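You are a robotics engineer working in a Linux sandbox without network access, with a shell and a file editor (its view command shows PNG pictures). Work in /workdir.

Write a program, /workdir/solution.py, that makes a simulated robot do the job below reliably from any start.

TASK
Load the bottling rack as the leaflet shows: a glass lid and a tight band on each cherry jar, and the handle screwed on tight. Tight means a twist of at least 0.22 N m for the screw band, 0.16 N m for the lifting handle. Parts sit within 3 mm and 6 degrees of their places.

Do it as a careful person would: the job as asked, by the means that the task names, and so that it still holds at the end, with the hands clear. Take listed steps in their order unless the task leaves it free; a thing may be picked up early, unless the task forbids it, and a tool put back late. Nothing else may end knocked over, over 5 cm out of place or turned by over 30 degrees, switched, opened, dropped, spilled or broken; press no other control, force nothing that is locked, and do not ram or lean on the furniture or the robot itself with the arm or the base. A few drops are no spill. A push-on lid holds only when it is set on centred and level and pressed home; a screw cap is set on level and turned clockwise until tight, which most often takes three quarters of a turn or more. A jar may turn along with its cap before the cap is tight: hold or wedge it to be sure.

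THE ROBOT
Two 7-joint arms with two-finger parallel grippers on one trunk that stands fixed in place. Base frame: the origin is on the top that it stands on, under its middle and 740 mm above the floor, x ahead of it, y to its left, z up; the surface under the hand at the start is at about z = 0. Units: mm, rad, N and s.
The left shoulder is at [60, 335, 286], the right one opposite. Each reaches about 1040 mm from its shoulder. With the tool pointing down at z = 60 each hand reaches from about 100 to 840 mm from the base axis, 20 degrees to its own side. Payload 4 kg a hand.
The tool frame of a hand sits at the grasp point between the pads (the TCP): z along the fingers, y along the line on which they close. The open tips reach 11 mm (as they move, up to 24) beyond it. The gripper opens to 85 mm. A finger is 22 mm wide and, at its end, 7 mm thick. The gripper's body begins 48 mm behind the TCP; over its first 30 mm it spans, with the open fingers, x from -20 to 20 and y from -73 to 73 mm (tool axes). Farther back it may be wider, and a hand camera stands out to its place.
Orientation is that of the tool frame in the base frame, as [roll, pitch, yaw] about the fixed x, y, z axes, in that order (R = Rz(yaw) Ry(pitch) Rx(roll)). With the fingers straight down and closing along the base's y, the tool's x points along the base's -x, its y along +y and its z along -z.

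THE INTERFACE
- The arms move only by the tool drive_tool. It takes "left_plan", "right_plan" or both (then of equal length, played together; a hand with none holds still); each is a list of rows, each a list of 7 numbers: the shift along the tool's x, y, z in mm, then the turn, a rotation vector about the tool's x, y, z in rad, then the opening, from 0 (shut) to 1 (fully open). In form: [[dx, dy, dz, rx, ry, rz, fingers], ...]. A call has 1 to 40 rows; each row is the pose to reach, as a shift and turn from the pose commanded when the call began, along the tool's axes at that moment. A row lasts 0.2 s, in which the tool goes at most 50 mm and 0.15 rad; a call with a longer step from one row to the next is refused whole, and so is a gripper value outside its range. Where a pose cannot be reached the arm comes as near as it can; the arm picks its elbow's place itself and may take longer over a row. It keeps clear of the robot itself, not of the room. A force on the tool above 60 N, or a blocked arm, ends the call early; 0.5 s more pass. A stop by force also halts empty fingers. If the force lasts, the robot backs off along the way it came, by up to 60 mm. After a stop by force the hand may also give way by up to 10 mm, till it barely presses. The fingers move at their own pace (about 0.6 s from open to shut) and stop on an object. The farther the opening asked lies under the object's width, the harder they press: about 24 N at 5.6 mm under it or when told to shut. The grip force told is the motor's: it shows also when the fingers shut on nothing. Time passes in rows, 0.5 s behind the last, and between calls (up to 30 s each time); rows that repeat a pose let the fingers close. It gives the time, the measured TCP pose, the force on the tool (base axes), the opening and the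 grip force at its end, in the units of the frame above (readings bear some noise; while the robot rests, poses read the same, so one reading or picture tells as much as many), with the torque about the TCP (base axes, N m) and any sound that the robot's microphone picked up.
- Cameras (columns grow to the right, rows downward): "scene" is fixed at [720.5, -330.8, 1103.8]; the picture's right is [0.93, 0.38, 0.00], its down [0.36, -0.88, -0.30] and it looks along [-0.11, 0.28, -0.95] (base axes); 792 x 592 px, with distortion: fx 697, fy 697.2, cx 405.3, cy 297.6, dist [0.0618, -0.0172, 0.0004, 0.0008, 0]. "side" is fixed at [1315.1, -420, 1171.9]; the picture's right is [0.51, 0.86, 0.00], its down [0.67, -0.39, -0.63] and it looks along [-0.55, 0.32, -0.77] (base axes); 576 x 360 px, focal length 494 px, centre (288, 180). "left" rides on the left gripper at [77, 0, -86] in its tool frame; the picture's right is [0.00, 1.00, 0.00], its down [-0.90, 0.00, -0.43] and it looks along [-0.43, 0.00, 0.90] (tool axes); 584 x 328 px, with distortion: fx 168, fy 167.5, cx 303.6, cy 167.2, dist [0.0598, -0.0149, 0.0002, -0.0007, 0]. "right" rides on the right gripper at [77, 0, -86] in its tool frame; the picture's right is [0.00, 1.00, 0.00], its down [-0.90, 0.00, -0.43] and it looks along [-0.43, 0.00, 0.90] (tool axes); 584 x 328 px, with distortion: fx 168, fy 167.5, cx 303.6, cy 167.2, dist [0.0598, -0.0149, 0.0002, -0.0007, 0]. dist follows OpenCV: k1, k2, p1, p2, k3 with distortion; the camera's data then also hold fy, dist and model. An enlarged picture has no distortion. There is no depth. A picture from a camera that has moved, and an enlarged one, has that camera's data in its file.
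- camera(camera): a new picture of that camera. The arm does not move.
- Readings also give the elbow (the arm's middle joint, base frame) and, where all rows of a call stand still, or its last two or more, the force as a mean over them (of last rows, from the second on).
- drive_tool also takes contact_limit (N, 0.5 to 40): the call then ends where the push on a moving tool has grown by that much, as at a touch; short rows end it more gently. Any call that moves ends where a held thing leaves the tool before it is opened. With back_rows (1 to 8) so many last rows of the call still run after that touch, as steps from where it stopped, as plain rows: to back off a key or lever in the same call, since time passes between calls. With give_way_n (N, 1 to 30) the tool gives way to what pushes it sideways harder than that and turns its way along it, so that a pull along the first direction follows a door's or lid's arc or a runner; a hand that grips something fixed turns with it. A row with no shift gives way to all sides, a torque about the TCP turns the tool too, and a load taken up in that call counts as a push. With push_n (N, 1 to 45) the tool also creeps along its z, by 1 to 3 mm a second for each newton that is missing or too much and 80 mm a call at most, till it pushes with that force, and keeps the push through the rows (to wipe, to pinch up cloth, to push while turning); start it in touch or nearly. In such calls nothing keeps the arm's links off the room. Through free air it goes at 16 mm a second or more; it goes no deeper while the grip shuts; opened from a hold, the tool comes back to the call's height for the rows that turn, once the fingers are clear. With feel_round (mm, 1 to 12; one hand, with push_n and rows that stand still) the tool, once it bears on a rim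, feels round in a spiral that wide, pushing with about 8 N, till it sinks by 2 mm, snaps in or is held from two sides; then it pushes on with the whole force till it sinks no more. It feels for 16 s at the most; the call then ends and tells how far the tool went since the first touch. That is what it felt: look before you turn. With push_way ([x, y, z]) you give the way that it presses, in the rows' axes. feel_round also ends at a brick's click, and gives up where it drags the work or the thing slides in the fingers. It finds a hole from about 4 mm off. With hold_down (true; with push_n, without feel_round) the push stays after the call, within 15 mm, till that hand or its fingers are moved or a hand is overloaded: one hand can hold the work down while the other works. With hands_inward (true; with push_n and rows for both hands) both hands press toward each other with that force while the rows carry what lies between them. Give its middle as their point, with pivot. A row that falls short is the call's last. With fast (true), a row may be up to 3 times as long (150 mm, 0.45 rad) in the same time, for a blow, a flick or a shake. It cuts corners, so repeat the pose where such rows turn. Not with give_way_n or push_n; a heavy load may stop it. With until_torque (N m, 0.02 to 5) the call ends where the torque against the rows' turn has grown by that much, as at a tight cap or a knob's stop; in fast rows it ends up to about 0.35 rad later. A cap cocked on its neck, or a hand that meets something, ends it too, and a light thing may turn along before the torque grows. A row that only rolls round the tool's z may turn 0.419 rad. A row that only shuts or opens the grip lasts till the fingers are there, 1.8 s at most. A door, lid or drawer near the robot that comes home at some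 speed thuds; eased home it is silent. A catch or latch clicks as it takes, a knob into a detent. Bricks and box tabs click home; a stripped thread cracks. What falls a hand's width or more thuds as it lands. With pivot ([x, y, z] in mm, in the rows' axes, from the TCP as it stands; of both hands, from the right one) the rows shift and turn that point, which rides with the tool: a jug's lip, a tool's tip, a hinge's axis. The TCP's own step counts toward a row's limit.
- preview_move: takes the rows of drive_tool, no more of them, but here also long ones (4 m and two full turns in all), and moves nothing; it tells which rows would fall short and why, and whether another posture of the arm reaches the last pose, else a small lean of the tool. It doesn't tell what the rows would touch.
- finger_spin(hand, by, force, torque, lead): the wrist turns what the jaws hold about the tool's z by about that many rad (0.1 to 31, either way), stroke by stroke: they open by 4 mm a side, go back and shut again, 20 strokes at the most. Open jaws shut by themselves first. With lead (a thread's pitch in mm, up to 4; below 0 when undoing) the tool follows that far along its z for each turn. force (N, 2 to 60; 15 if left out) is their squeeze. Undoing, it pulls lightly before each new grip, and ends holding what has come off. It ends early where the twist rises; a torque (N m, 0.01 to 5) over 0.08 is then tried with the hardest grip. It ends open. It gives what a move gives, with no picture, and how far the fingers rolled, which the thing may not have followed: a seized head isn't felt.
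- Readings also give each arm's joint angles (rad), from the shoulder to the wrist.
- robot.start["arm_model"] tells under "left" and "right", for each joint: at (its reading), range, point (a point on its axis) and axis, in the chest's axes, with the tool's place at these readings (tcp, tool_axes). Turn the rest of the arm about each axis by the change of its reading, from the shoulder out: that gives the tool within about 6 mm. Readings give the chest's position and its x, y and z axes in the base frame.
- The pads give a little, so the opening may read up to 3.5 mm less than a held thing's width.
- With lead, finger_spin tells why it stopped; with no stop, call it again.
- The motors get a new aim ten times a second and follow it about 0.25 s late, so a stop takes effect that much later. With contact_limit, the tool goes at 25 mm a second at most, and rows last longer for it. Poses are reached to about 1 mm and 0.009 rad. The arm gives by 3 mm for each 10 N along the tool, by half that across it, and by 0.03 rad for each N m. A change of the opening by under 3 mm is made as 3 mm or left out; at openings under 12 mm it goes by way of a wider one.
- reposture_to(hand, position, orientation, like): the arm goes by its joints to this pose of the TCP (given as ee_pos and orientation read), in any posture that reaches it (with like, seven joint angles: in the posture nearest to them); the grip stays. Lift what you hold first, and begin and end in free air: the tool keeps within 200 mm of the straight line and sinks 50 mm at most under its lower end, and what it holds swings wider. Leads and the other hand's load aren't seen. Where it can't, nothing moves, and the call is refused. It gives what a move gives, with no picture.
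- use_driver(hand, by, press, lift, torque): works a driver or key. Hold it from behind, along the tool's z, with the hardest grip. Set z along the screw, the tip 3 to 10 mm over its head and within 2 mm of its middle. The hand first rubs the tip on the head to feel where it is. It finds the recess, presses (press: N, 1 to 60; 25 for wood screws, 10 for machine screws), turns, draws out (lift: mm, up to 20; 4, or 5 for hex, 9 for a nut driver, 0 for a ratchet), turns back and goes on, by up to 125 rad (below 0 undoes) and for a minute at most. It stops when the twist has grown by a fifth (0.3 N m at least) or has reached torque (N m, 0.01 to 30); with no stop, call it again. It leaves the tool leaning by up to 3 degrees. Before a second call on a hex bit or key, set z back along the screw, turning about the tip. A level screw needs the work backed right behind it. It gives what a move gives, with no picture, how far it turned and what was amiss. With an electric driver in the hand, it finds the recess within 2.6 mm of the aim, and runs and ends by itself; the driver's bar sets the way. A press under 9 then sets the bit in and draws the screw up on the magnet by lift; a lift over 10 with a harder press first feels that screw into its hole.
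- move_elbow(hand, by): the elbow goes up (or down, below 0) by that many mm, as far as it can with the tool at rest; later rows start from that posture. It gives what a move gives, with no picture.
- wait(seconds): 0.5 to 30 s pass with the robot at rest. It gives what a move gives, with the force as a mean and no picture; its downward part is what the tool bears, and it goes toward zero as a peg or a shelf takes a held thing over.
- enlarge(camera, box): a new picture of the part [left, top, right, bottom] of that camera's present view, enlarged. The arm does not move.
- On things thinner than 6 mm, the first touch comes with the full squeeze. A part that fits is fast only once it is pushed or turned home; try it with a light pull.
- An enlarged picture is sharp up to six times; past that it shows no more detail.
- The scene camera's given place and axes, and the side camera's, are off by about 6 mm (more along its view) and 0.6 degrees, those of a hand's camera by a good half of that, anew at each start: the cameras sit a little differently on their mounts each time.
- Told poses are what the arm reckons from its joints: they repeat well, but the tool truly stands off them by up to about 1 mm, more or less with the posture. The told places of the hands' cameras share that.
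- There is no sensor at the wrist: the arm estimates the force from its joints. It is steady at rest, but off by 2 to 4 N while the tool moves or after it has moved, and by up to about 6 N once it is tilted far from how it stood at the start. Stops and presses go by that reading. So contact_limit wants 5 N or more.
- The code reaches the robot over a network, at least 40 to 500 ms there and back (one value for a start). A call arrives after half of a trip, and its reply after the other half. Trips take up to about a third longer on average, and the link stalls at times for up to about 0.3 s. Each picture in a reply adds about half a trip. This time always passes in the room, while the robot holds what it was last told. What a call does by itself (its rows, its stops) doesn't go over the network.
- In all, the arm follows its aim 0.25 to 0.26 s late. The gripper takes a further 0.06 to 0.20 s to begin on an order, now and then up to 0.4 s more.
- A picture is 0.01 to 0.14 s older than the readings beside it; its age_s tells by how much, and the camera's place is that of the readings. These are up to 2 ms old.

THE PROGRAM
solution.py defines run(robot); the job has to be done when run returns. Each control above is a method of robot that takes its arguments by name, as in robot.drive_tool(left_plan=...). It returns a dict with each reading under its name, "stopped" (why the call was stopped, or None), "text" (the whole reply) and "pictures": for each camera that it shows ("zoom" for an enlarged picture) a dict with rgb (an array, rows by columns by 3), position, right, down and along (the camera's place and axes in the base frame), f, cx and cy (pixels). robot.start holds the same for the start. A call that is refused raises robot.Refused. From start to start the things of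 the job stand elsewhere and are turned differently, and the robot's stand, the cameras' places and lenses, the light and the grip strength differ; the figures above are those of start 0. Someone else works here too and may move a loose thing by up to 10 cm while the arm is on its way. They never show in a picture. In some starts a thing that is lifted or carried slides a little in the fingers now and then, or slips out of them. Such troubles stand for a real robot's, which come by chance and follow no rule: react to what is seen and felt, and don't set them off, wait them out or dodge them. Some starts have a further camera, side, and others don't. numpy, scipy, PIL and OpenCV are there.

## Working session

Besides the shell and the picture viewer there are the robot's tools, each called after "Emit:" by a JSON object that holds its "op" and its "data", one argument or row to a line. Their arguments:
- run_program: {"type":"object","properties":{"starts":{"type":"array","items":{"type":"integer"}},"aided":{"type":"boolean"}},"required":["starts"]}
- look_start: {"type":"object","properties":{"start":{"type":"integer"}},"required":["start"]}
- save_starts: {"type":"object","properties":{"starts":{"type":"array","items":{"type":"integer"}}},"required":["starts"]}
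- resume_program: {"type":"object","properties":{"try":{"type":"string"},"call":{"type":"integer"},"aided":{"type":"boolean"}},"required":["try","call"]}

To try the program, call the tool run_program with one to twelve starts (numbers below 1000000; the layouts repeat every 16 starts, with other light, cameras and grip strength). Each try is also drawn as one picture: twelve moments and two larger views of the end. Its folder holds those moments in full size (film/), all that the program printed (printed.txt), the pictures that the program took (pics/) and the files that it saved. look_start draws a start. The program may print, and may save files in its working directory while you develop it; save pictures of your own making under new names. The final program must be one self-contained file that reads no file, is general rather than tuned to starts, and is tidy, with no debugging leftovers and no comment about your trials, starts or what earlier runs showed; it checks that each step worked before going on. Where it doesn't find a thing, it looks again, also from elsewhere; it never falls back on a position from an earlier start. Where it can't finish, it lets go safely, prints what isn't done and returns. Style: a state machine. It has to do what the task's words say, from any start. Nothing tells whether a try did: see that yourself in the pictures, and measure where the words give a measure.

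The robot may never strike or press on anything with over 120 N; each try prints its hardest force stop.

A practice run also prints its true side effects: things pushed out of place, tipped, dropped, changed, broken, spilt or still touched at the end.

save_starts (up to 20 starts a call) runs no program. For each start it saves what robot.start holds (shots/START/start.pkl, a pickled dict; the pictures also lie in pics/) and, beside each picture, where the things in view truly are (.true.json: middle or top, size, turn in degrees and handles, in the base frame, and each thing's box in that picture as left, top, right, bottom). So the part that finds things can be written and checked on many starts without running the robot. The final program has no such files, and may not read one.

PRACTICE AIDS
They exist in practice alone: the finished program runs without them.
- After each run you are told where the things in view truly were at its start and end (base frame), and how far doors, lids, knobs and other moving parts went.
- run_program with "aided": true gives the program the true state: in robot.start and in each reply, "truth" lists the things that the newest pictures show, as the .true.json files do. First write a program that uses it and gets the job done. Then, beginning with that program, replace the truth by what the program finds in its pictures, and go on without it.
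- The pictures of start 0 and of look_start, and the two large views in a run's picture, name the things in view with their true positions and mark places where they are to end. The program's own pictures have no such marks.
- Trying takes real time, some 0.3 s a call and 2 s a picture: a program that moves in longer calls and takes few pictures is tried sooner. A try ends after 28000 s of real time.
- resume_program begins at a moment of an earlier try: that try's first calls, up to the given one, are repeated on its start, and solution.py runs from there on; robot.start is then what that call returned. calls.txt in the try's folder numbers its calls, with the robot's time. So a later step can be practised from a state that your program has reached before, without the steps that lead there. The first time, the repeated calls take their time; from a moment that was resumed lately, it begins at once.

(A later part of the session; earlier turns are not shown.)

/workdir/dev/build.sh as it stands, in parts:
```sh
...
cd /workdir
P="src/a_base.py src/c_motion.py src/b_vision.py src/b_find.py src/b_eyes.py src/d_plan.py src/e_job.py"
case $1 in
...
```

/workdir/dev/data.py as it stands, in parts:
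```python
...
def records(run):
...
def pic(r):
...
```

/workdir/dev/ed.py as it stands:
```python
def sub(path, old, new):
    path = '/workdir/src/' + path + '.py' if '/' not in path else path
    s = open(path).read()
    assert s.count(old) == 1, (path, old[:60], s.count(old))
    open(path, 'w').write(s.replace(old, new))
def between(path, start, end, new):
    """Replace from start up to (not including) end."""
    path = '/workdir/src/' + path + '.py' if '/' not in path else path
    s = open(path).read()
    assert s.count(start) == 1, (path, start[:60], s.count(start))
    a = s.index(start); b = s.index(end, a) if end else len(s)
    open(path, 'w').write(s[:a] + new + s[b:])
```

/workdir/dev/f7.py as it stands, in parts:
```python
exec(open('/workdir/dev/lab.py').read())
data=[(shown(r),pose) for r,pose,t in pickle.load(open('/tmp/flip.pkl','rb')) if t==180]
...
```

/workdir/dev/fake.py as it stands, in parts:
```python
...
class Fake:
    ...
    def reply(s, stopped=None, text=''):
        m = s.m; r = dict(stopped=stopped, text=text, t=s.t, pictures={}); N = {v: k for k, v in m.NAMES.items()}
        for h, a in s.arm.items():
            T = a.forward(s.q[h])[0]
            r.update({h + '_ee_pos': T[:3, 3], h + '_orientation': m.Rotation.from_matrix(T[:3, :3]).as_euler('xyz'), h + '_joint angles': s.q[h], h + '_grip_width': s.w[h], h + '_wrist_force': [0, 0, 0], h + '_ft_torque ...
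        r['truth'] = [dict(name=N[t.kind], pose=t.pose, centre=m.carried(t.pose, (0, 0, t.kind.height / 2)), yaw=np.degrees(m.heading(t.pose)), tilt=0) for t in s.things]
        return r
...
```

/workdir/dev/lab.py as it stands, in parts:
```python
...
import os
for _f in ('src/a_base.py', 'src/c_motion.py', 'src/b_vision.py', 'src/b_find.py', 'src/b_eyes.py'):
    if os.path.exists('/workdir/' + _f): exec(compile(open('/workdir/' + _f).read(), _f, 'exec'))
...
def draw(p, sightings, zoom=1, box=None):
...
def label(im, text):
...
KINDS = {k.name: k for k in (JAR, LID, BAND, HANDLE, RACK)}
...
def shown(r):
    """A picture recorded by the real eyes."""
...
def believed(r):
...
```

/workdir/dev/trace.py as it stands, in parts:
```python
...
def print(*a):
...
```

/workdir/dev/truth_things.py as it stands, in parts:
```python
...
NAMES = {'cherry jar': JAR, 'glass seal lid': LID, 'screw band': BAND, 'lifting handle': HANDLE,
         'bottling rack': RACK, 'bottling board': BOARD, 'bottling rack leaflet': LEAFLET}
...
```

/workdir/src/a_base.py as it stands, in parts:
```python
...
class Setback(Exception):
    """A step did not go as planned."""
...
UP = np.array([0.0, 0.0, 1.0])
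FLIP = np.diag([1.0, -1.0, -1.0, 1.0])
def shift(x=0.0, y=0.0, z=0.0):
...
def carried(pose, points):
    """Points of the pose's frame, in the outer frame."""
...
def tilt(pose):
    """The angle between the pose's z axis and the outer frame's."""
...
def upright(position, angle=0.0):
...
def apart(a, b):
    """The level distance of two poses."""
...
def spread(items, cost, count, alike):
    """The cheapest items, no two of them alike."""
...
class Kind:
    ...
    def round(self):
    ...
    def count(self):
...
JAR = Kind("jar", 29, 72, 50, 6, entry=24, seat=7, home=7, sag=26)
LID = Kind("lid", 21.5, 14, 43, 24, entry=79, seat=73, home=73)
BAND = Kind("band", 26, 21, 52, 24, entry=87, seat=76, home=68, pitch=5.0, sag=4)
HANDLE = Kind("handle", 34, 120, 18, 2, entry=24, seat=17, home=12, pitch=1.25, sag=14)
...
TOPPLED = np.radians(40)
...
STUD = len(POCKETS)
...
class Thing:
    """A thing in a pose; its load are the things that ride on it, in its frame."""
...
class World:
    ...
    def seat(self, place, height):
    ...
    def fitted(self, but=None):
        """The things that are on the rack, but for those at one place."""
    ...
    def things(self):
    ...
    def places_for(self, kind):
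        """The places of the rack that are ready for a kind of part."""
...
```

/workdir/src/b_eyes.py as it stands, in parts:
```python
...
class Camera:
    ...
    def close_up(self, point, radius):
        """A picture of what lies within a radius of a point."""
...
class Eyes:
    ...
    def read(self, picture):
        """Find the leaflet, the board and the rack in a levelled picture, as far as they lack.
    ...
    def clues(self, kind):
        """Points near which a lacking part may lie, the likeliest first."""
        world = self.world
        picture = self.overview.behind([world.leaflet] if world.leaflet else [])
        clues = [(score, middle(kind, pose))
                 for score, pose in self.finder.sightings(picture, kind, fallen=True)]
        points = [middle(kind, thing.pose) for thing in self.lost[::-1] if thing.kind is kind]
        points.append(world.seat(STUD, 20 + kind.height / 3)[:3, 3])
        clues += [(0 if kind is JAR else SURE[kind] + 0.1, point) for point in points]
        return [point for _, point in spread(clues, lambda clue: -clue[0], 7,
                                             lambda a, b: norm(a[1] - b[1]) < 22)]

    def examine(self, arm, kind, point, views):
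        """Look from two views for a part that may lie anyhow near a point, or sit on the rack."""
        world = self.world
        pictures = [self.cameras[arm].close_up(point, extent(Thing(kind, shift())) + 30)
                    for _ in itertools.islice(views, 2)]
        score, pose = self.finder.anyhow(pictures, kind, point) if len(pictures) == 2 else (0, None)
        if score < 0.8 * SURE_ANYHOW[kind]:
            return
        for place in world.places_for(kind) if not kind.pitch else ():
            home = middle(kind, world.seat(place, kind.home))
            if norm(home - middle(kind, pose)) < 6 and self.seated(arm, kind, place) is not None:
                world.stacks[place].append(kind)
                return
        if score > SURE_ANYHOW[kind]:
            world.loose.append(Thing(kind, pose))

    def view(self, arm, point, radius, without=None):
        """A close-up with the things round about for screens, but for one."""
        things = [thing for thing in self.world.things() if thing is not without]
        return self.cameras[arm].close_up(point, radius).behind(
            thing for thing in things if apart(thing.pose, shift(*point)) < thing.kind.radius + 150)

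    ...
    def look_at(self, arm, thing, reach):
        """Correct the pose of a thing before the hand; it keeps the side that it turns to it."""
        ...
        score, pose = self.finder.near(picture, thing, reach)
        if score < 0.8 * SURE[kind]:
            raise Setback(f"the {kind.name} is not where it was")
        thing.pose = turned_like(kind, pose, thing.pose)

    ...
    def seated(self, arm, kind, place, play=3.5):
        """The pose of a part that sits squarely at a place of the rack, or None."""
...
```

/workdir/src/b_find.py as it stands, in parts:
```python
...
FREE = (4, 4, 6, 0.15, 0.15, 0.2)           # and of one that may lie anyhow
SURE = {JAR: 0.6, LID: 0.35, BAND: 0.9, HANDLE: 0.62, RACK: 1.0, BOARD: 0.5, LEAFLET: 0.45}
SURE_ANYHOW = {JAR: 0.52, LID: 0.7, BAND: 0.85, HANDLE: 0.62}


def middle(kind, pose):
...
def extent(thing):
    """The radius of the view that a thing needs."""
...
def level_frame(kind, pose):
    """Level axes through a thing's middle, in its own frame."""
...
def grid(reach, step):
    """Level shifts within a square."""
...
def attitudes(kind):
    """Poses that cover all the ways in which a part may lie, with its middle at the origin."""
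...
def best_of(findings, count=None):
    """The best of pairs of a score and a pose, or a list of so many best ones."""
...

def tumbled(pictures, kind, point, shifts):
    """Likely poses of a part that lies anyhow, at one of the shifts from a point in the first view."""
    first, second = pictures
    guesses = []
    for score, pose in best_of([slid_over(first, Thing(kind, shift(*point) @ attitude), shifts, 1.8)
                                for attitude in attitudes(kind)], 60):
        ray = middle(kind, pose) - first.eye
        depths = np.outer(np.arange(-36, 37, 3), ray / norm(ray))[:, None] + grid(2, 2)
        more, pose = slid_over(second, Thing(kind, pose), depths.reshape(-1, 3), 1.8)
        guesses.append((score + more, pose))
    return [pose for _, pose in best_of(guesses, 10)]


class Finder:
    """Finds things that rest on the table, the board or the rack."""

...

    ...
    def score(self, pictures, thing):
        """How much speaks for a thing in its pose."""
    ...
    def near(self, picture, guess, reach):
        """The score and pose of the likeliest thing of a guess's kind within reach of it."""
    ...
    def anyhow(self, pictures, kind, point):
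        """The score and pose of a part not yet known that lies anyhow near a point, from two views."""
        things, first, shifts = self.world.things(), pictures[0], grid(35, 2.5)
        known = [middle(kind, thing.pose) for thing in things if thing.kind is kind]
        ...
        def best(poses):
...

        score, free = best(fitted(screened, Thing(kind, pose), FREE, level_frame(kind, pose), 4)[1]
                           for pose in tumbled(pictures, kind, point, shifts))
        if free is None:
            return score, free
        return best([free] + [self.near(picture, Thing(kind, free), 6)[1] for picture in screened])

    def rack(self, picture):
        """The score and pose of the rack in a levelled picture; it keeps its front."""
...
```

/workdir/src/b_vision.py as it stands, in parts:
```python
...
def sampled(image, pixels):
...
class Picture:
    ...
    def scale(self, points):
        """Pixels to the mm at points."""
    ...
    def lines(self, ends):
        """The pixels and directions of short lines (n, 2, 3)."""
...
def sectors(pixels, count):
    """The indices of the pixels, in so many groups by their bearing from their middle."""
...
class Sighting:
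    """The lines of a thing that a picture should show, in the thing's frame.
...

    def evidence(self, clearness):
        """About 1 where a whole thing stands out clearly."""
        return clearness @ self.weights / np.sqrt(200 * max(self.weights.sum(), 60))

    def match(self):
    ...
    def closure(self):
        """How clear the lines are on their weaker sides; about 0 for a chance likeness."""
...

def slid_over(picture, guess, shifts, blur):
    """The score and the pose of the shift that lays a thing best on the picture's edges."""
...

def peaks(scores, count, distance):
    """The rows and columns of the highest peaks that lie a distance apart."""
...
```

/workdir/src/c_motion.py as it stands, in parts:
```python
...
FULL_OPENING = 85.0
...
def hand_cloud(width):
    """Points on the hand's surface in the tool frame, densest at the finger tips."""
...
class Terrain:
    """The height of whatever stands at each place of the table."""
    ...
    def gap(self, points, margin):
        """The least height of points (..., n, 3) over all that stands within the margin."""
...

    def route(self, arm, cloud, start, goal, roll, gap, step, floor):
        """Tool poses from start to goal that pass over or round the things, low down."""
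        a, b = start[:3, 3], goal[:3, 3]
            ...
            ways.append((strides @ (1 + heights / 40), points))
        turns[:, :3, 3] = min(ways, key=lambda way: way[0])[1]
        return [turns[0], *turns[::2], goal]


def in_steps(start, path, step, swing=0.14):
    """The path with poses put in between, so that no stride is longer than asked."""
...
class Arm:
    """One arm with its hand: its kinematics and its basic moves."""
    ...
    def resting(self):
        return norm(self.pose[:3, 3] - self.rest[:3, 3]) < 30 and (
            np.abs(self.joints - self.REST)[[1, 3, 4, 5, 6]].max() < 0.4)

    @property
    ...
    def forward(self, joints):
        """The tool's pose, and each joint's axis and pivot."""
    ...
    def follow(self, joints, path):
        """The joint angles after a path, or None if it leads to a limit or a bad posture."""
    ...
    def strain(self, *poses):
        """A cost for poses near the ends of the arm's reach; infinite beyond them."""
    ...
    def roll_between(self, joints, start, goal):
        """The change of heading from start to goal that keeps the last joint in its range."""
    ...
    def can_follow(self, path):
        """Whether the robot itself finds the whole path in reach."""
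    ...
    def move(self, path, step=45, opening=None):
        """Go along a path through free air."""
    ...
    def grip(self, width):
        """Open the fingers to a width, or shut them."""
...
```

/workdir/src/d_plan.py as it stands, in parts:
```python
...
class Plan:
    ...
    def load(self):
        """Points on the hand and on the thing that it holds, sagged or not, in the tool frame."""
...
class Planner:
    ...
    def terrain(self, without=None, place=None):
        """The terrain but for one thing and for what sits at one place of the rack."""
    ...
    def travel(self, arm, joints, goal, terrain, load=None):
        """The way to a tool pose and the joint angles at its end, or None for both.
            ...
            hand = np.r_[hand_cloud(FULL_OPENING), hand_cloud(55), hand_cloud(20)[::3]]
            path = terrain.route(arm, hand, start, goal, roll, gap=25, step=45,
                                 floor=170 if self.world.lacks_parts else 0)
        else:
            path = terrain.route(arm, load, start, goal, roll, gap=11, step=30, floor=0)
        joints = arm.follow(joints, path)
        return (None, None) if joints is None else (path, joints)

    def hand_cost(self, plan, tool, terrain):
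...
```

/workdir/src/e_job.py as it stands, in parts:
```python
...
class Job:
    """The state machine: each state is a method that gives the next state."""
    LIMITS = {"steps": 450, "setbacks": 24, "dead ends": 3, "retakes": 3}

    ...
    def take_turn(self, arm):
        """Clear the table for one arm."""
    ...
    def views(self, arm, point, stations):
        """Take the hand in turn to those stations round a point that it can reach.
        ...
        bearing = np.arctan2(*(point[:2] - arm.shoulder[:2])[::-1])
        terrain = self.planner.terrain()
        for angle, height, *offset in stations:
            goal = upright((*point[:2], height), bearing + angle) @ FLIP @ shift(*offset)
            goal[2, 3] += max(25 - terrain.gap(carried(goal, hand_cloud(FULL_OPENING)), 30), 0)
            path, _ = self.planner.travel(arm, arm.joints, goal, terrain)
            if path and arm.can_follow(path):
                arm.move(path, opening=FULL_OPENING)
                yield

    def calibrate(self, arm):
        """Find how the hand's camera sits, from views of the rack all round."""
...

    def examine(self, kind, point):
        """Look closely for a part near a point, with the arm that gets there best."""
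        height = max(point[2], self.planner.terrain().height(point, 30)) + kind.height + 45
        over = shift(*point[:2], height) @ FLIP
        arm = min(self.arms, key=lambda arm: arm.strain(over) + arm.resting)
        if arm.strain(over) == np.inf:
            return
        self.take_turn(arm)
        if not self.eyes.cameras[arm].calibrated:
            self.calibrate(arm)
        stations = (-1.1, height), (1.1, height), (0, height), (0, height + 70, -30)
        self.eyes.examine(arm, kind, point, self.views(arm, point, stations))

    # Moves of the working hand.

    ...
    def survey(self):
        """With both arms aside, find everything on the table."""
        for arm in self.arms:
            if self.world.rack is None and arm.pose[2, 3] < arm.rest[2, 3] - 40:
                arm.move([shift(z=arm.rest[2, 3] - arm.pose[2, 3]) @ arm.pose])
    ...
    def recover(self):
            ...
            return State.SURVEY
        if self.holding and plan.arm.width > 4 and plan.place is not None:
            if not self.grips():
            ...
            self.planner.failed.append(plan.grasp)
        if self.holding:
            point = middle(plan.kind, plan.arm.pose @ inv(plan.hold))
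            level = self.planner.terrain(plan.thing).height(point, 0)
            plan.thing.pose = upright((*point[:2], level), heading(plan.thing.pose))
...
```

View /workdir/runs/020_start32/film.png

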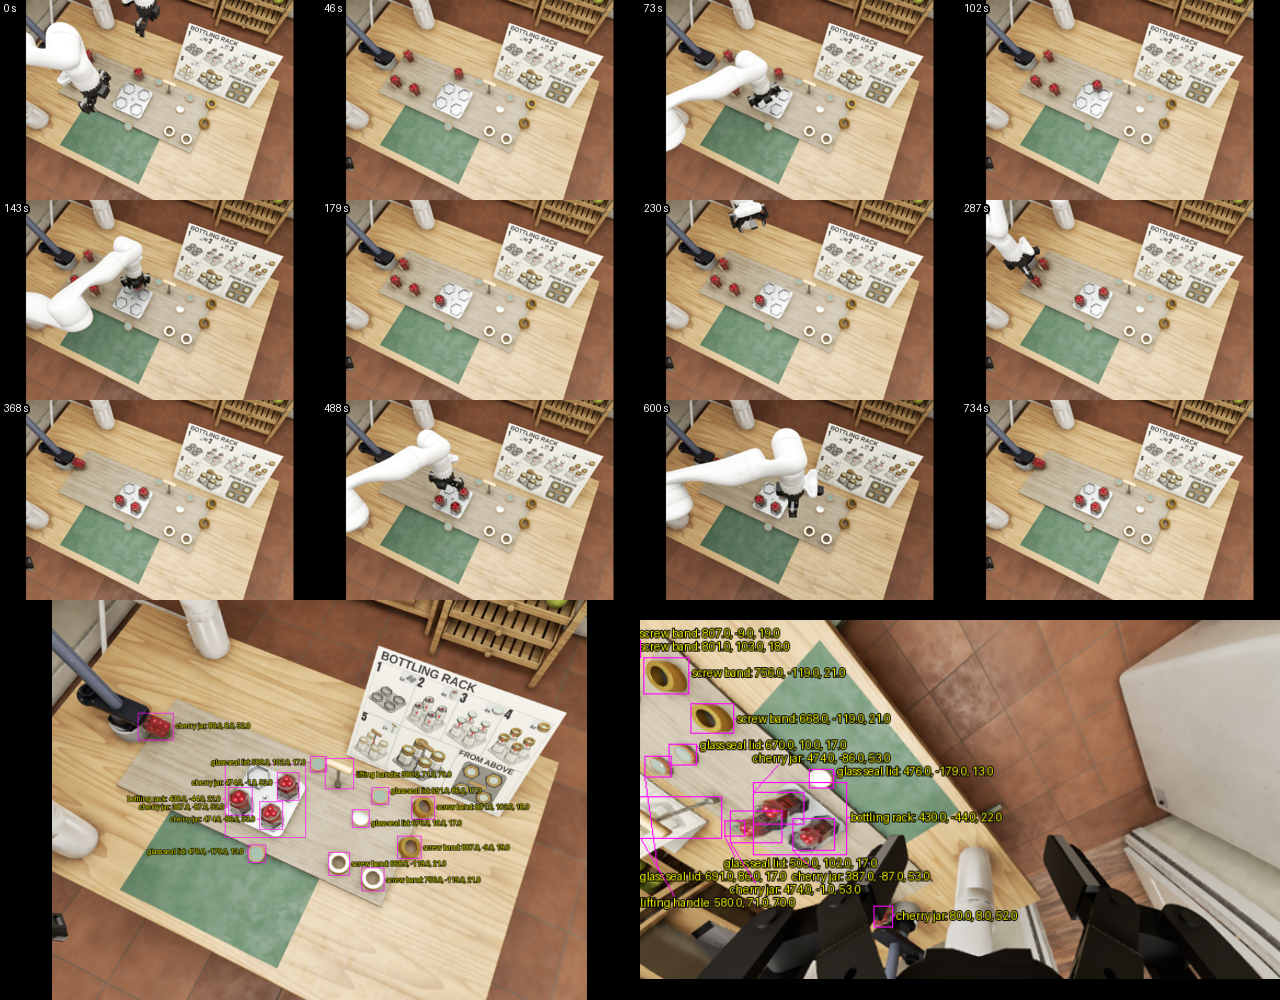

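```bash
cd /workdir; cat > dev/plab.py <<'EOF'
"""Planner experiments on recorded situations."""
exec(open('/workdir/dev/lab.py').read())
import types
for _f in ('src/d_plan.py', 'src/e_job.py'): exec(compile(open('/workdir/' + _f).read(), _f, 'exec'))
class _Refused(Exception): pass
def job_at(r, joints=None):
    st = pickle.load(open('/workdir/shots/0/start.pkl', 'rb'))
    job = Job(types.SimpleNamespace(start=st, Refused=_Refused))
    w = believed(r); job.world.__dict__.update(w.__dict__)
    for a in job.arms:
        put(a, (joints or r.get('joints') or {}).get(a.side, Arm.REST)); a.can_follow = lambda path: True
        a.move = lambda path, a=a, **k: put(a, a.follow(a.joints, path))
        a.reset_posture = lambda a=a: put(a, Arm.REST)
    return job
def put(a, q):
    T = a.forward(q)[0]; R = a.link.readings
    R[a.side + '_joint angles'] = q; R[a.side + '_ee_pos'] = T[:3, 3]; R[a.side + '_orientation'] = Rotation.from_matrix(T[:3, :3]).as_euler('xyz')
def why(a, joints, path):
    for goal in in_steps(a.forward(joints)[0], path, 50):
        q = a.follow(joints, [goal])
        if q is None: return 'fails at %s from q %s' % (goal[:3, 3].round(), joints.round(2))
        joints = q
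    return 'ok q %s' % joints.round(1)
EOF
cat > /tmp/t1.py <<'EOF'
exec(open('/workdir/dev/plab.py').read())
for run, i, kind, pts in (('020_start32', 43, JAR, [(110, 19, 46), (431, -45, 56)]), ('020_start47', 30, JAR, [(274, -23, 46)]), ('020_start47', 189, BAND, [(489, -27, 20)])):
    r = records(run)[i]
    for p in pts:
        p = np.array(p, float); job = job_at(r); T = job.planner.terrain()
        height = max(p[2], T.height(p, 30)) + kind.height + 45; over = shift(*p[:2], height) @ FLIP
        arm = min(job.arms, key=lambda arm: arm.strain(over) + arm.resting)
        print(run, p, height, arm.side, [a.strain(over) for a in job.arms], arm.joints.round(2))
        bearing = np.arctan2(*(p[:2] - arm.shoulder[:2])[::-1])
        for ang in (-1.1, 1.1, 0):
            goal = upright((*p[:2], height), bearing + ang) @ FLIP
            goal[2, 3] += max(25 - T.gap(carried(goal, hand_cloud(FULL_OPENING)), 30), 0)
            start = arm.pose; roll = arm.roll_between(arm.joints, start, goal)
            path = T.route(arm, np.r_[hand_cloud(85.), hand_cloud(55)], start, goal, roll, gap=25, step=45, floor=170)
            print('  ', ang, goal[:3, 3], 'roll %.1f' % roll, why(arm, arm.joints, path))
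EOF
OMP_NUM_THREADS=1 python3 /tmp/t1.py; grep -n "fall short" runs/020_start47/log.txt | cut -c1-260 | head -8;  grep -n "fall short" runs/020_start32/log.txt | cut -c1-260 | head -4
```

```text
020_start32 [110.  19.  46.] 163.0 right [0.0, np.float64(0.23577078263385165)] [-0.58  0.03  0.02  1.66  0.    1.45  0.  ]
   -1.1 [110.  19. 275.] roll 0.9 fails at [ 220. -246.  275.] from q [-0.3  -0.3  -0.38  2.18 -0.11  1.24 -0.23]
   1.1 [110.    19.   365.98] roll 3.1 fails at [ 245. -308.  360.] from q [-0.31 -0.29 -0.2   1.92 -0.06  1.51  0.6 ]
   0 [110.    19.   365.98] roll 2.0 fails at [ 252. -324.  360.] from q [-0.39 -0.26 -0.18  1.9  -0.04  1.5   0.22]
020_start32 [431. -45.  56.] 173.0 right [0.0, 0.0] [-0.58  0.03  0.02  1.66  0.    1.45  0.  ]
   -1.1 [431. -45. 173.] roll 0.2 ok q [ 0.4  0.5 -0.4  1.6  0.2  1.  -1.3]
   1.1 [431. -45. 173.] roll 2.4 ok q [ 0.2  0.6 -0.7  1.6  0.4  1.1  0.7]
   0 [431. -45. 173.] roll 1.3 ok q [ 0.3  0.6 -0.5  1.6  0.3  1.  -0.3]
020_start47 [274. -23.  46.] 163.0 right [0.0, 0.0] [-1.74  0.17 -1.31  1.63  0.16  1.46 -0.18]
   -1.1 [274. -23. 163.] roll 0.5 fails at [ 302. -267.  170.] from q [-1.92 -0.3  -1.7   2.28 -0.4   0.86  0.08]
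   1.1 [274. -23. 163.] roll 2.7 fails at [282. -90. 170.] from q [-1.76 -0.29 -2.31  2.11 -0.28  0.85  1.2 ]
   0 [274. -23. 163.] roll 1.6 fails at [ 290. -163.  170.] from q [-1.68 -0.27 -1.93  2.23 -0.34  0.85  0.38]
020_start47 [489. -27.  20.] 86.0 right [0.0, 0.0] [ 1.11 -0.19  1.51  1.69  0.2   1.47 -0.22]
   -1.1 [489. -27.  86.] roll 0.1 fails at [ 385. -344.  198.] from q [ 1.99 -0.28  1.93  2.05  0.31  1.02 -0.78]
   1.1 [489. -27.  86.] roll 2.3 fails at [ 380. -359.  213.] from q [ 1.78 -0.28  1.76  2.01  0.31  1.1  -0.15]
   0 [489. -27.  86.] roll 1.2 fails at [ 378. -363.  217.] from q [ 1.83 -0.25  1.83  2.02  0.28  1.08 -0.4 ]
```

```bash
cd /workdir; cut -c1-170 runs/020_start37/log.txt | sed -n '255,272p'; cat > /tmp/t2.py <<'EOF'
exec(open('/workdir/dev/lab.py').read())
R = records('020_start37')
ims = []
for i in (148, 149, 150, 151, 161, 162):
    r = R[i]; ims.append(label(cv2.resize(pic(r)['rgb'][:, :, ::-1].copy(), (420, 236)), '%d %s t%.0f' % (i, r['tag'], r['t'])))
    print(i, r['tag'], [(t['centre'], t['tilt']) for t in r['truth'] if t['name'] == 'screw band' and t['centre'][2] < 60])
cv2.imwrite('/tmp/m.png', np.vstack([np.hstack(ims[:3]), np.hstack(ims[3:])]))
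EOF
OMP_NUM_THREADS=1 python3 /tmp/t2.py
```

```text
[724 +0 cpu 1.1] choose right band at [571. -47.  32.] tilt 179 -> None [553. -34.  36.] pitch 120 cost 18.2
    ~ look #146 band 0.91 moved 1.6 tilt 180 err [-0.5 -0.1 -0.5] tilt 180/180 yaw 0.0
[724 +6 cpu 0.2] approach z 75.4 w 64.1 F [ 2. -1.  1.] Tz -0.21 q [-0.3  1.  -0.3  1.7 -1.1  1.   2.5]
    ~ look #147 band 1.00 moved 0.1 tilt 180 err [-0.5 -0.1 -0.5] tilt 180/180 yaw 0.0
[730 +6 cpu 0.1] grasp z 35.8 w 50.8 F [ 1. -2. -0.] Tz -0.17 q [-0.2  1.1 -0.3  1.7 -1.2  0.8  2.6]
[736 +9 cpu 0.0] carry z 58.3 w 50.4 F [ 1. -2.  0.] Tz -0.16 q [ 0.5  0.9  0.4  1.5 -1.   1.1 -0.9]
    ~ held #148 0.66 slid [-0.   0.4  0.3] 3 err [-0.2  1.7  0.1] tilt 93/94 yaw 0.0
    ~ proud 0.3
[744 +3 cpu 0.2] set_aside z 45.2 w 50.4 F [ 1. -3.  3.] Tz -0.16 q [ 0.4  0.9  0.4  1.5 -1.1  1.1 -0.9]
    ~ look #149 band 0.82 moved 1.9 tilt 87 err [ 0.6  0.5 -0.3] tilt 87/90 yaw 0.0
[748 +3 cpu 0.2] let_go z 109.3 w 64.1 F [ 0. -2. -1.] Tz -0.21 q [ 0.4  0.8  0.4  1.5 -1.   1.2 -0.9]
[750 +0 cpu 1.3] choose right band at [554. -36.  35.] tilt 87 -> None [552. -75.  26.] pitch 80 cost 9.0
    ~ look #150 band 0.72 moved 1.9 tilt 87 err [ 0.   2.3 -0.4] tilt 87/90 yaw 0.0
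[750 +4 cpu 0.2] approach z 127.7 w 64.1 F [ 1. -2.  0.] Tz 0.14 q [ 1.   0.9  0.8  1.2 -0.5  1.2 -1.6]
    ~ look #151 FAILED ['0.40', '0.60']
[755 +2 cpu 0.1] grasp z 90.7 w 64.1 F [ 0. -1.  0.] Tz 0.16 q [ 1.   1.   0.7  1.2 -0.5  1.2 -1.6]
grasp: the band is not where it was
[756 +2 cpu 0.0] recover 
148 held [([551.0, -25.0, 48.0], 94)]
149 look [([551.0, -26.0, 36.0], 90)]
150 look [([551.0, -26.0, 36.0], 90)]
151 look [([551.0, -26.0, 36.0], 90)]
161 examine [([551.0, -26.0, 36.0], 90)]
162 examine [([551.0, -26.0, 36.0], 90)]
```

View /tmp/m.png

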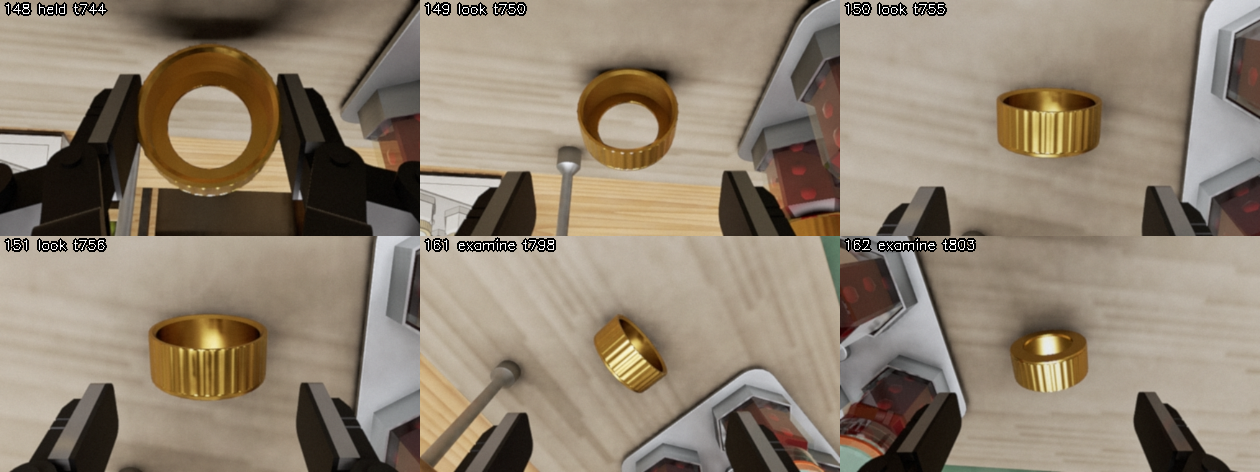

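```bash
cd /workdir; cat > /tmp/t2.py <<'EOF'
exec(open('/workdir/dev/lab.py').read())
R = records('020_start37')
g = R[150]['guess']; P = [shown(R[i]) for i in (149, 150, 151, 161, 162)]
w = believed(R[161]); F = Finder(w)
m, pose = fitted(P, Thing(BAND, g), FREE, level_frame(BAND, g), 4)
m, pose = fitted(P, Thing(BAND, pose), FREE, level_frame(BAND, pose), 2)
print(m, middle(BAND, pose), np.degrees(tilt(pose)))
ims = []
for p in P:
    s = Sighting(p, Thing(BAND, pose)); ims.append(label(draw(p, [s], 2, 300), 'm %.2f c %.2f w %.0f' % (s.match(), s.closure(), s.weights.sum())))
    print(F.near(p, Thing(BAND, pose), 4)[0], F.score([p], Thing(BAND, pose)))
cv2.imwrite('/tmp/m.png', np.hstack(ims))
c = R[161]['centre']
for q in tumbled(P[3:], BAND, c, grid(35, 2.5)): print(middle(BAND, q), np.degrees(tilt(inv(pose) @ q)).round())
print(slid_over(P[3], Thing(BAND, pose), grid(3, 1), 1.8)[0], best_of([slid_over(P[3], Thing(BAND, shift(*c) @ a), grid(35, 2.5), 1.8) for a in attitudes(BAND)], 60)[-1][0])
EOF
OMP_NUM_THREADS=1 python3 /tmp/t2.py
```

```text
0.5022425441679366 [551.34 -25.26  36.25] 89.82476876839148
0.9838023209902891 0.7732840672949208
0.8504790778882749 0.7006683335203256
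0.7323219938666465 0.6338200314253603
0.901234999691582 0.9077267137675433
1.1439012860161673 0.9396688428409367
[551.55 -26.33  38.34] 88.0
[548.92 -19.2    7.75] 60.0
[552.48 -26.34  38.36] 86.0
[552.04 -27.58  32.82] 75.0
[551.97 -25.23  43.85] 101.0
[557.67 -28.29  46.72] 88.0
[550.58 -15.07  18.94] 45.0
[551.55 -26.33  38.34] 86.0
[551.57 -25.22  43.81] 101.0
[545.18 -18.54  13.5 ] 49.0
0.7732626382118813 0.6349340169922021
```

View /tmp/m.png

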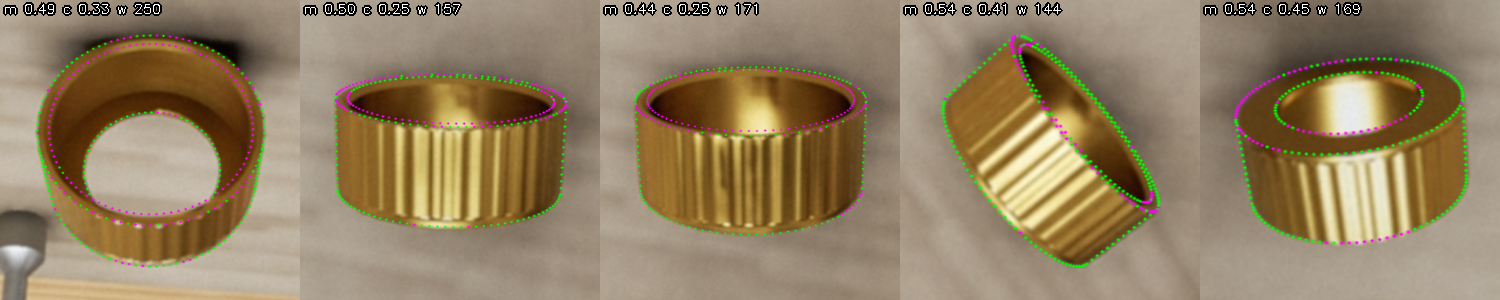

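```bash
cd /workdir; tail -n +298 runs/020_start34/log.txt | grep -v "~ examine\|~ search\|~ survey\|~ end\|^\[.*\] \(survey\|search\|recover\)" | cut -c1-140 | head -24; echo; sed -n '296,330p' runs/020_start35/log.txt | cut -c1-140 | grep -v "^\[" | head -16; cat > /tmp/t2.py <<'EOF'
exec(open('/workdir/dev/lab.py').read())
ims = []
for run, ii in (('020_start34', (165, 166, 167)), ('020_start35', (172, 177, 178))):
  R = records(run)
  for i in ii:
    r = R[i]; ims.append(label(cv2.resize(pic(r)['rgb'][:, :, ::-1].copy(), (420, 236 + 0)), '%d %s t%.0f' % (i, r['tag'], r['t'])))
    print(i, r['tag'], [(t['centre'], t['tilt']) for t in r['truth'] if t['name'] == 'lifting handle'])
cv2.imwrite('/tmp/m.png', np.vstack([np.hstack(ims[:3]), np.hstack(ims[3:])]))
EOF
OMP_NUM_THREADS=1 python3 /tmp/t2.py
```

```text
carry: DROP handle row 18/19 over [ 0.  0. 47.]
    | preview_move left hand would fall short: row 14, 15, 16, 17, 18, 19 (row 14: the arm would meet the other arm; short by 8.0 mm and 0.0
    | preview_move left hand would fall short: row 10, 11 (row 10: the arm would meet the other arm; short by 9.0 mm and 0.035 rad; no clear
[1025 +0 cpu 0.2] choose left handle at [117. 410.   0.] tilt 1 -> None [280.  81.  10.] pitch 50 cost 14.9
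[1025 +18 cpu 0.0] approach z 360.0 w 85.3 F [-3.  2.  0.] Tz 0.12 q [ 0.3  0.   0.9  1.7 -0.   1.4  0. ]
[1043 +0 cpu 0.2] choose left handle at [117. 410.   0.] tilt 1 -> None [280.  81.  10.] pitch 50 cost 14.9
    ~ look #202 FAILED ['0.17', '0.20']
[1043 +4 cpu 0.3] approach z 133.5 w 20.0 F [-0.  2.  0.] Tz 0.10 q [-0.3  0.9  0.9  2.  -0.3  1.5  0.6]
approach: the handle is not where it was
[1164 +0 cpu 0.1] choose left handle at [462. 367.   0.] tilt 0 -> 4 [430. -44.  28.] pitch 0 cost 0.2
    ~ look #229 FAILED ['0.10', '0.29']
[1164 +30 cpu 0.2] approach z 190.4 w 29.9 F [-2.  0. -0.] Tz -0.03 q [ 0.   0.3  0.2  1.8 -0.1  1.   0.1]
approach: the handle is not where it was
[1384 +0 cpu 0.1] choose left handle at [114. 415.   0.] tilt 0 -> None [280.  81.  10.] pitch 50 cost 15.0
[1384 +17 cpu 0.0] approach z 361.9 w 85.3 F [-2. -1. -1.] Tz 0.12 q [-0.1  0.   0.5  1.7 -0.   1.5  0. ]
[1401 +0 cpu 0.2] choose left handle at [114. 415.   0.] tilt 0 -> None [280.  81.  10.] pitch 50 cost 15.0
    ~ look #276 FAILED ['0.15', '0.22']
[1401 +4 cpu 0.3] approach z 133.7 w 19.7 F [1. 3. 1.] Tz 0.23 q [-0.5  0.8  0.5  1.9 -0.2  1.4  0.4]
approach: the handle is not where it was
[1599 +0 cpu 0.2] choose left handle at [115. 413.  -0.] tilt 0 -> None [280.  81.  10.] pitch 50 cost 15.1
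[1599 +17 cpu 0.0] approach z 359.8 w 85.3 F [-0.  2. -1.] Tz -0.15 q [ 0.1  0.   0.8  1.7 -0.   1.4  0. ]
[1616 +0 cpu 0.2] choose left handle at [115. 413.  -0.] tilt 0 -> None [280.  81.  10.] pitch 50 cost 15.1
    ~ look #323 FAILED ['0.14', '0.19']
[1616 +4 cpu 0.2] approach z 134.3 w 19.7 F [ 0.  4. -0.] Tz 0.02 q [-0.4  0.8  0.8  2.  -0.3  1.5  0.6]

carry: DROP handle row 6/19 over [136. -52.  51.]
    ~ survey #168 stacks [3, 3, 3, 3, 0] loose  rack [401.5 -10.1  11.4] 57 board [430.5 -23.7]
    ~ examine #177 handle at [544.  80.  70.]: ['0.40'] err [ 19.4  45.9 -26.5] tilt 84/0 yaw -39.1 missing 1
    ~ examine #179 handle at [496.  74.  70.]: ['0.26'] err [-21.8  39.2 -22. ] tilt 98/0 yaw -0.0 missing 1
    ~ examine #181 handle at [401. -10.  71.]: ['0.26'] err [-162.5 -105.2   20.4] tilt 113/0 yaw -30.2 missing 1
    ~ examine #183 handle at [ 691. -298.   60.]: []  missing 1
    ~ examine #183 handle at [ 171. -176.   70.]: ['0.37'] err [-401.7 -253.1  -41. ] tilt 114/0 yaw -19.1 missing 1
    ~ examine #185 handle at [ 240. -192.   60.]: ['0.34'] err [-339.5 -244.9  -57.3] tilt 90/0 yaw -3.6 missing 1
    ~ examine #187 handle at [ 338. -480.   19.]: ['0.51'] err [-247.5 -504.8  -94.5] tilt 101/0 yaw -12.0 missing 1
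    ~ search #189 stacks [3, 3, 3, 3, 0] loose  rack [401.5 -10.1  11.4] 57 board [430.5 -23.7]
    ~ search #198 stacks [3, 3, 3, 3, 0] loose  rack [401.5 -10.1  11.4] 57 board [430.5 -23.7]
    ~ search #207 stacks [3, 3, 3, 3, 0] loose h rack [401.5 -10.1  11.4] 57 board [430.5 -23.7]
    ~ end #216 stacks [3, 3, 3, 3, 0] loose h rack [401.5 -10.1  11.4] 57 board [430.5 -23.7]
    ~ look #216 handle 1.27 moved 1.0 tilt 0 err [ 0.  -0.3  0. ] tilt 0/0 yaw 0.6
    ~ look #217 handle 1.32 moved 1.0 tilt 0 err [ 0.6 -0.4  0.1] tilt 0/0 yaw 0.6
    ~ held #218 0.46 slid [0.3 0.1 0.2] 0 err [-0.1  0.5 -0.2] tilt 0/0 yaw -0.2
165 examine [([366.0, -42.0, 38.0], 83)]
166 examine [([366.0, -42.0, 38.0], 83)]
167 examine [([366.0, -42.0, 38.0], 83)]
172 survey [([544.0, 80.0, 70.0], 0)]
177 examine [([544.0, 80.0, 70.0], 0)]
178 examine [([544.0, 80.0, 70.0], 0)]
```

View /tmp/m.png

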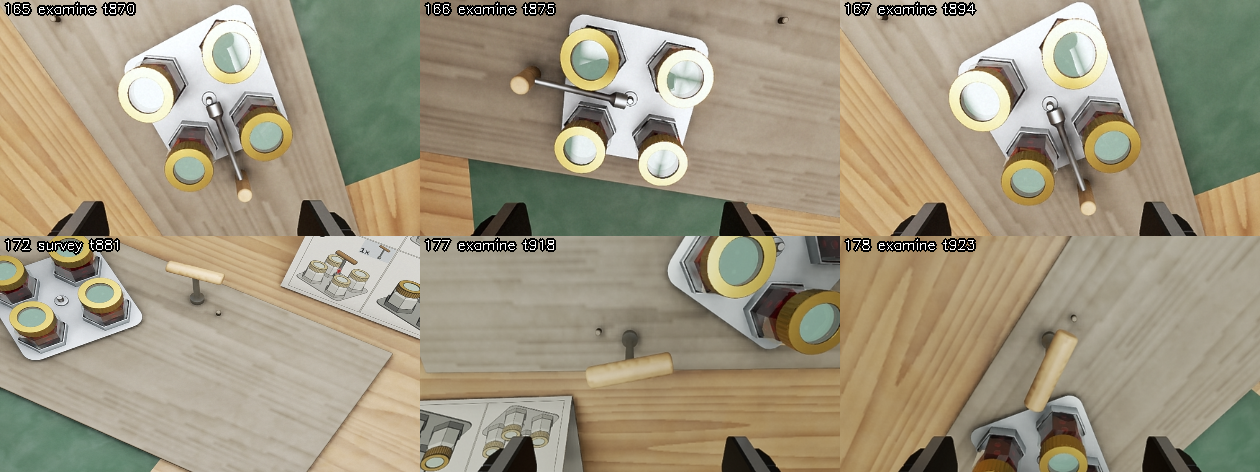

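```bash
cd /workdir; python3 - <<'EOF'
exec(open('/workdir/dev/ed.py').read())
# routes: an outer way as a second choice
sub('c_motion', '''    def route(self, arm, cloud, start, goal, roll, gap, step, floor):
        """Tool poses from start to goal that pass over or round the things, low down."""''',
'''    def routes(self, arm, cloud, start, goal, roll, gap, step, floor):
        """Paths from start to goal over or round the things: a low one, and one farther out."""''')
sub('c_motion', '''        turns[:, :3, 3] = min(ways, key=lambda way: way[0])[1]
        return [turns[0], *turns[::2], goal]
''', '''        lowest = min(ways, key=lambda way: way[0])[1]
        outer = max(ways, key=lambda way: norm((way[1][count] - arm.shoulder)[:2]))[1]
        for points in (lowest,) if outer is lowest else (lowest, outer):
            turns[:, :3, 3] = points
            yield [turns[0].copy(), *turns[::2].copy(), goal]
''')
sub('c_motion', '''        return norm(self.pose[:3, 3] - self.rest[:3, 3]) < 30 and (
            np.abs(self.joints - self.REST)[[1, 3, 4, 5, 6]].max() < 0.4)
''', '''        return (norm(self.pose[:3, 3] - self.rest[:3, 3]) < 30
                and np.abs(self.joints - self.REST).max() < 0.4)
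''')
sub('d_plan', '''            path = terrain.route(arm, hand, start, goal, roll, gap=25, step=45,
                                 floor=170 if self.world.lacks_parts else 0)
        else:
            path = terrain.route(arm, load, start, goal, roll, gap=11, step=30, floor=0)
        joints = arm.follow(joints, path)
        return (None, None) if joints is None else (path, joints)
''', '''            paths = terrain.routes(arm, hand, start, goal, roll, gap=25, step=45,
                                   floor=170 if self.world.lacks_parts else 0)
        else:
            paths = terrain.routes(arm, load, start, goal, roll, gap=11, step=30, floor=0)
        for path in paths:
            after = arm.follow(joints, path)
            if after is not None:
                return path, after
        return None, None

    def way_to_view(self, arm, station):
        """A way to a tool pose near a station, at which the open hand is clear of all things."""
        terrain, hand, goals = self.terrain(), hand_cloud(FULL_OPENING), []
        for offset in grid(120, 40):
            goal = shift(*offset) @ station
            rise = max(25 - terrain.gap(carried(goal, hand), 30), 0)
            goal = shift(z=rise) @ goal
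            goals.append((rise + 0.7 * norm(offset) + 20 * arm.strain(goal), goal))
        for cost, goal in spread(goals, lambda goal: goal[0], 3, lambda a, b: apart(a[1], b[1]) < 60):
            path, _ = self.travel(arm, arm.joints, goal, terrain) if cost < np.inf else (None, None)
            if path and arm.can_follow(path):
                return path
        return None
''')
between('e_job', '''        terrain = self.planner.terrain()
        for angle, height, *offset in stations:''', '''    def calibrate(self, arm):''', '''        for angle, height, *offset in stations:
            path = self.planner.way_to_view(
                arm, upright((*point[:2], height), bearing + angle) @ FLIP @ shift(*offset))
            if path:
                arm.move(path, opening=FULL_OPENING)
                yield

''')
between('e_job', '''    def examine(self, kind, point):''', '''    # Moves of the working hand.''', '''    def examine(self, kind, point):
        """Look closely for a part near a point, with the arm that gets there best."""
        height = max(point[2], self.planner.terrain().height(point, 30, 140)) + kind.height + 45
        over = shift(*point[:2], height) @ FLIP
        stations = (-1.1, height), (1.1, height), (0, height), (0, height + 40, 0, 70)
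        for arm in sorted(self.arms, key=lambda arm: arm.strain(over) + arm.resting):
            if arm.strain(over) < np.inf:
                self.take_turn(arm)
                if not self.eyes.cameras[arm].calibrated:
                    self.calibrate(arm)
                if self.eyes.examine(arm, kind, point, self.views(arm, point, stations)):
                    return

''')
sub('e_job', 'self.planner.terrain().height(point, 30, 140)', 'Terrain(self.world.fitted()).height(point, 30)')
sub('e_job', '''        if self.holding and plan.arm.width > 4 and plan.place is not None:''', '''        if self.holding:
            plan.arm.grip(0)
        if self.holding and plan.arm.width > 4 and plan.place is not None:''')
sub('e_job', '''"dead ends": 3, "retakes": 3}''', '''"dead ends": 3, "wide searches": 6, "retakes": 3}''')
sub('e_job', '''        for arm in self.arms:
            if arm.resting and not eyes.sees_all:''', '''        self.count["wide searches"] += not eyes.sees_all
        for arm in self.arms:
            if arm.resting and not eyes.sees_all:''')
between('b_eyes', '''    def examine(self, arm, kind, point, views):''', '''    def view(self, arm''', '''    def examine(self, arm, kind, point, views):
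        """Look for a part that may lie anyhow near a point, or sit on the rack.

        Gives whether there were the two views that this takes."""
        world, radius = self.world, extent(Thing(kind, shift())) + SCATTER[kind]
        pictures = [self.cameras[arm].close_up(point, radius) for _ in itertools.islice(views, 2)]
        if len(pictures) < 2:
            return False
        score, pose = self.finder.anyhow(pictures, kind, point)
        homes = [] if kind.pitch or score < 0.8 * SURE_ANYHOW[kind] or tilt(pose) > 0.1 else [
            place for place in world.places_for(kind)
            if norm((world.seat(place, kind.home) - pose)[:3, 3]) < 6]
        if homes and self.seated(arm, kind, homes[0]) is not None:
            world.stacks[homes[0]].append(kind)
        elif score > SURE_ANYHOW[kind]:
            world.loose.append(Thing(kind, pose))
        return True

''')
sub('b_eyes', '''        if score < 0.8 * SURE[kind]:
            raise Setback(f"the {kind.name} is not where it was")''', '''        if score < (0.8 if tilt(pose) < TOPPLED else 0.55) * SURE[kind]:
            raise Setback(f"the {kind.name} is not where it was")''')
sub('b_eyes', '''        points = [middle(kind, thing.pose) for thing in self.lost[::-1] if thing.kind is kind]
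        points.append(world.seat(STUD, 20 + kind.height / 3)[:3, 3])
''', '''        poses = [thing.pose for thing in self.lost[::-1] if thing.kind is kind]
        points = [pose[:3, 3] + UP * min(kind.height / 2, 30)
                  for pose in poses + [world.seat(STUD, 15)]]
''')
sub('b_find', '''SURE_ANYHOW = {JAR: 0.52, LID: 0.7, BAND: 0.85, HANDLE: 0.62}
''', '''SURE_ANYHOW = {JAR: 0.52, LID: 0.7, BAND: 0.75, HANDLE: 0.62}
SCATTER = {JAR: 35, LID: 35, BAND: 35, HANDLE: 70}  # how far round a clue a part is looked for
''')
sub('b_find', 'pictures[0], grid(35, 2.5)', 'pictures[0], grid(SCATTER[kind], SCATTER[kind] / 14)')
sub('b_find', '''        score, free = best(fitted(screened, Thing(kind, pose), FREE, level_frame(kind, pose), 4)[1]
                           for pose in tumbled(pictures, kind, point, shifts))
        if free is None:
            return score, free
        return best([free] + [self.near(picture, Thing(kind, free), 6)[1] for picture in screened])
''', '''        standing = Thing(kind, shift(*point[:2], point[2] - kind.height / 2))
        guesses = [self.near(picture, standing, 20)[1] for picture in screened]
        score, free = best(fitted(screened, Thing(kind, pose), FREE, level_frame(kind, pose), 4)[1]
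                           for pose in guesses + tumbled(pictures, kind, point, shifts))
        if free is None:
            return score, free
        return best([free] + [self.near(picture, Thing(kind, free), 6)[1] for picture in screened])
''')
between('b_vision', '''def slid_over(picture, guess, shifts, blur):''', '''def peaks(''', '''def slid_over(picture, guess, shifts, blur, sides=1):
    """The score and the pose of the shift that lays a thing best on the picture's edges.

    The thing's lines count in so many groups, which should all agree with the picture."""
    sigma = max(blur * picture.scale(guess.pose[:3, 3]), 1)
    sighting = Sighting(picture, guess, sigma, sparse=2)
    if len(sighting.lines) < 12:
        return 0.0, guess.pose
    ends = sighting.ends
    pixels, ways = picture.lines(ends)
    edges = sampled(picture.spread(sigma), picture.pixels(ends.mean(axis=1) + shifts[:, None]))
    agreement = (edges * np.conj(ways) ** 2).real
    scores = sum(np.sqrt(np.maximum(sighting.evidence(agreement, side), 0))
                 for side in sectors(pixels, sides)) ** 2 / sides
    return scores.max(), shift(*shifts[scores.argmax()]) @ guess.pose


''')
sub('b_vision', '''    def evidence(self, clearness):
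        """About 1 where a whole thing stands out clearly."""
        return clearness @ self.weights / np.sqrt(200 * max(self.weights.sum(), 60))
''', '''    def evidence(self, clearness, lines=slice(None)):
        """What some or all lines add to a sum that is about 1 where a thing stands out clearly."""
        return (clearness[..., lines] @ self.weights[lines]
                / np.sqrt(200 * max(self.weights.sum(), 60)))
''')
between('b_find', 'def tumbled(', 'class Finder', '''def tumbled(pictures, kind, point, shifts):
    """Likely poses of a part that lies anyhow, at one of the shifts from a point."""
    first, second = pictures
    guesses = []
    for score, pose in best_of([slid_over(first, Thing(kind, shift(*point) @ way), shifts, BLUR(kind), SIDES)
                                for way in attitudes(kind)], 60):
        ray = middle(kind, pose) - first.eye
        depths = np.outer(np.arange(-36, 37, 3), ray / norm(ray))[:, None] + grid(2, 2)
        more, pose = slid_over(second, Thing(kind, pose), depths.reshape(-1, 3), BLUR(kind), SIDES)
        guesses.append((score + more, pose))
    return [pose for _, pose in best_of(guesses, 10)]


''')
EOF
cat > dev/f8.py <<'EOF'
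"""Scores anyhow() on all recorded two-view cases in which the truth lies near."""
exec(open('/workdir/dev/lab.py').read())
import glob
def cases():
    for d in sorted(glob.glob('/workdir/runs/0[12]*_start*')):
        run = d.split('/')[-1]
        if not (run.startswith('018') or run >= '020') or not os.path.exists(d + '/record.pkl'): continue
        R = records(run); seen = []
        for i, r in enumerate(R[:-1]):
            if r['tag'] in ('fallen', 'examine') and R[i + 1]['tag'] == r['tag'] and norm(r['centre'] - R[i + 1]['centre']) < 1 and r['truth']:
                kind = KINDS[r['kind']]; r['world'] = [x for x in r['world'] if x[0] != 'junk']; w = believed(r)
                T = [t for t in r['truth'] if NAMES.get(t['name']) is kind and all(norm(np.array(t['centre']) - middle(kind, o.pose)) > 9 for o in w.things() if o.kind is kind)]
                if not T: continue
                t = min(T, key=lambda t: norm(np.array(t['centre']) - r['centre'])); c = np.array(t['centre'])
                if np.abs(c - r['centre'])[:2].max() > SCATTER[kind] or any(norm(c - s) < 3 for s in seen): continue
                seen.append(c)
                point = r['centre'] if r['tag'] == 'examine' else c + np.random.default_rng(i).uniform(-1, 1, 3) * (18, 18, 15)
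                if kind is HANDLE: point = np.r_[point[:2], min(point[2], 55)]
                yield run, i, kind, t, w, [shown(x) for x in (r, R[i + 1])], point
if __name__ == '__main__':
    SIDES = int(sys.argv[1]); b = float(sys.argv[2]); BLUR = lambda kind: b if kind is HANDLE else 1.8
    out = []; n = Counter(); cpu = Counter()
    for run, i, kind, t, w, P, point in cases():
        if sys.argv[3:] and kind.name not in sys.argv[3:]: continue
        t0 = time.time(); s, pose = Finder(w).anyhow(P, kind, point); cpu[kind.name] += time.time() - t0; n[kind.name] += 1
        e = norm(middle(kind, pose) - t['centre'])
        if e > 4 or abs(np.degrees(tilt(pose)) - t['tilt']) > 8 or s < SURE_ANYHOW[kind] + .05:
            print(SIDES, f"{run[1:3]}_{run[9:]} {i} {kind.name} score {s:.2f} err {e:.0f} tilt {np.degrees(tilt(pose)):.0f}/{t['tilt']}", flush=True)
    print(SIDES, dict(n), {k: round(v / n[k], 1) for k, v in cpu.items()})
EOF
export OMP_NUM_THREADS=1; (timeout 570 python3 dev/f8.py 1 2.5 band handle > /tmp/a.txt 2>&1 &  timeout 570 python3 dev/f8.py 6 2.5 band handle > /tmp/b.txt 2>&1; wait); cat /tmp/a.txt /tmp/b.txt
```

```text
1 18_22 138 band score 0.92 err 8 tilt 171/180
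1 18_29 131 band score 0.56 err 56 tilt 149/58
1 20_34 165 handle score 0.59 err 15 tilt 98/83
1 20_37 161 band score 0.37 err 21 tilt 139/90
1 {'band': 15, 'handle': 5} {'band': 2.0, 'handle': 12.7}
6 18_22 138 band score 0.92 err 8 tilt 171/180
6 18_29 131 band score 0.56 err 56 tilt 149/58
6 20_34 165 handle score 0.59 err 15 tilt 98/83
6 20_37 161 band score 0.37 err 21 tilt 139/90
6 {'band': 15, 'handle': 5} {'band': 2.1, 'handle': 13.6}
```

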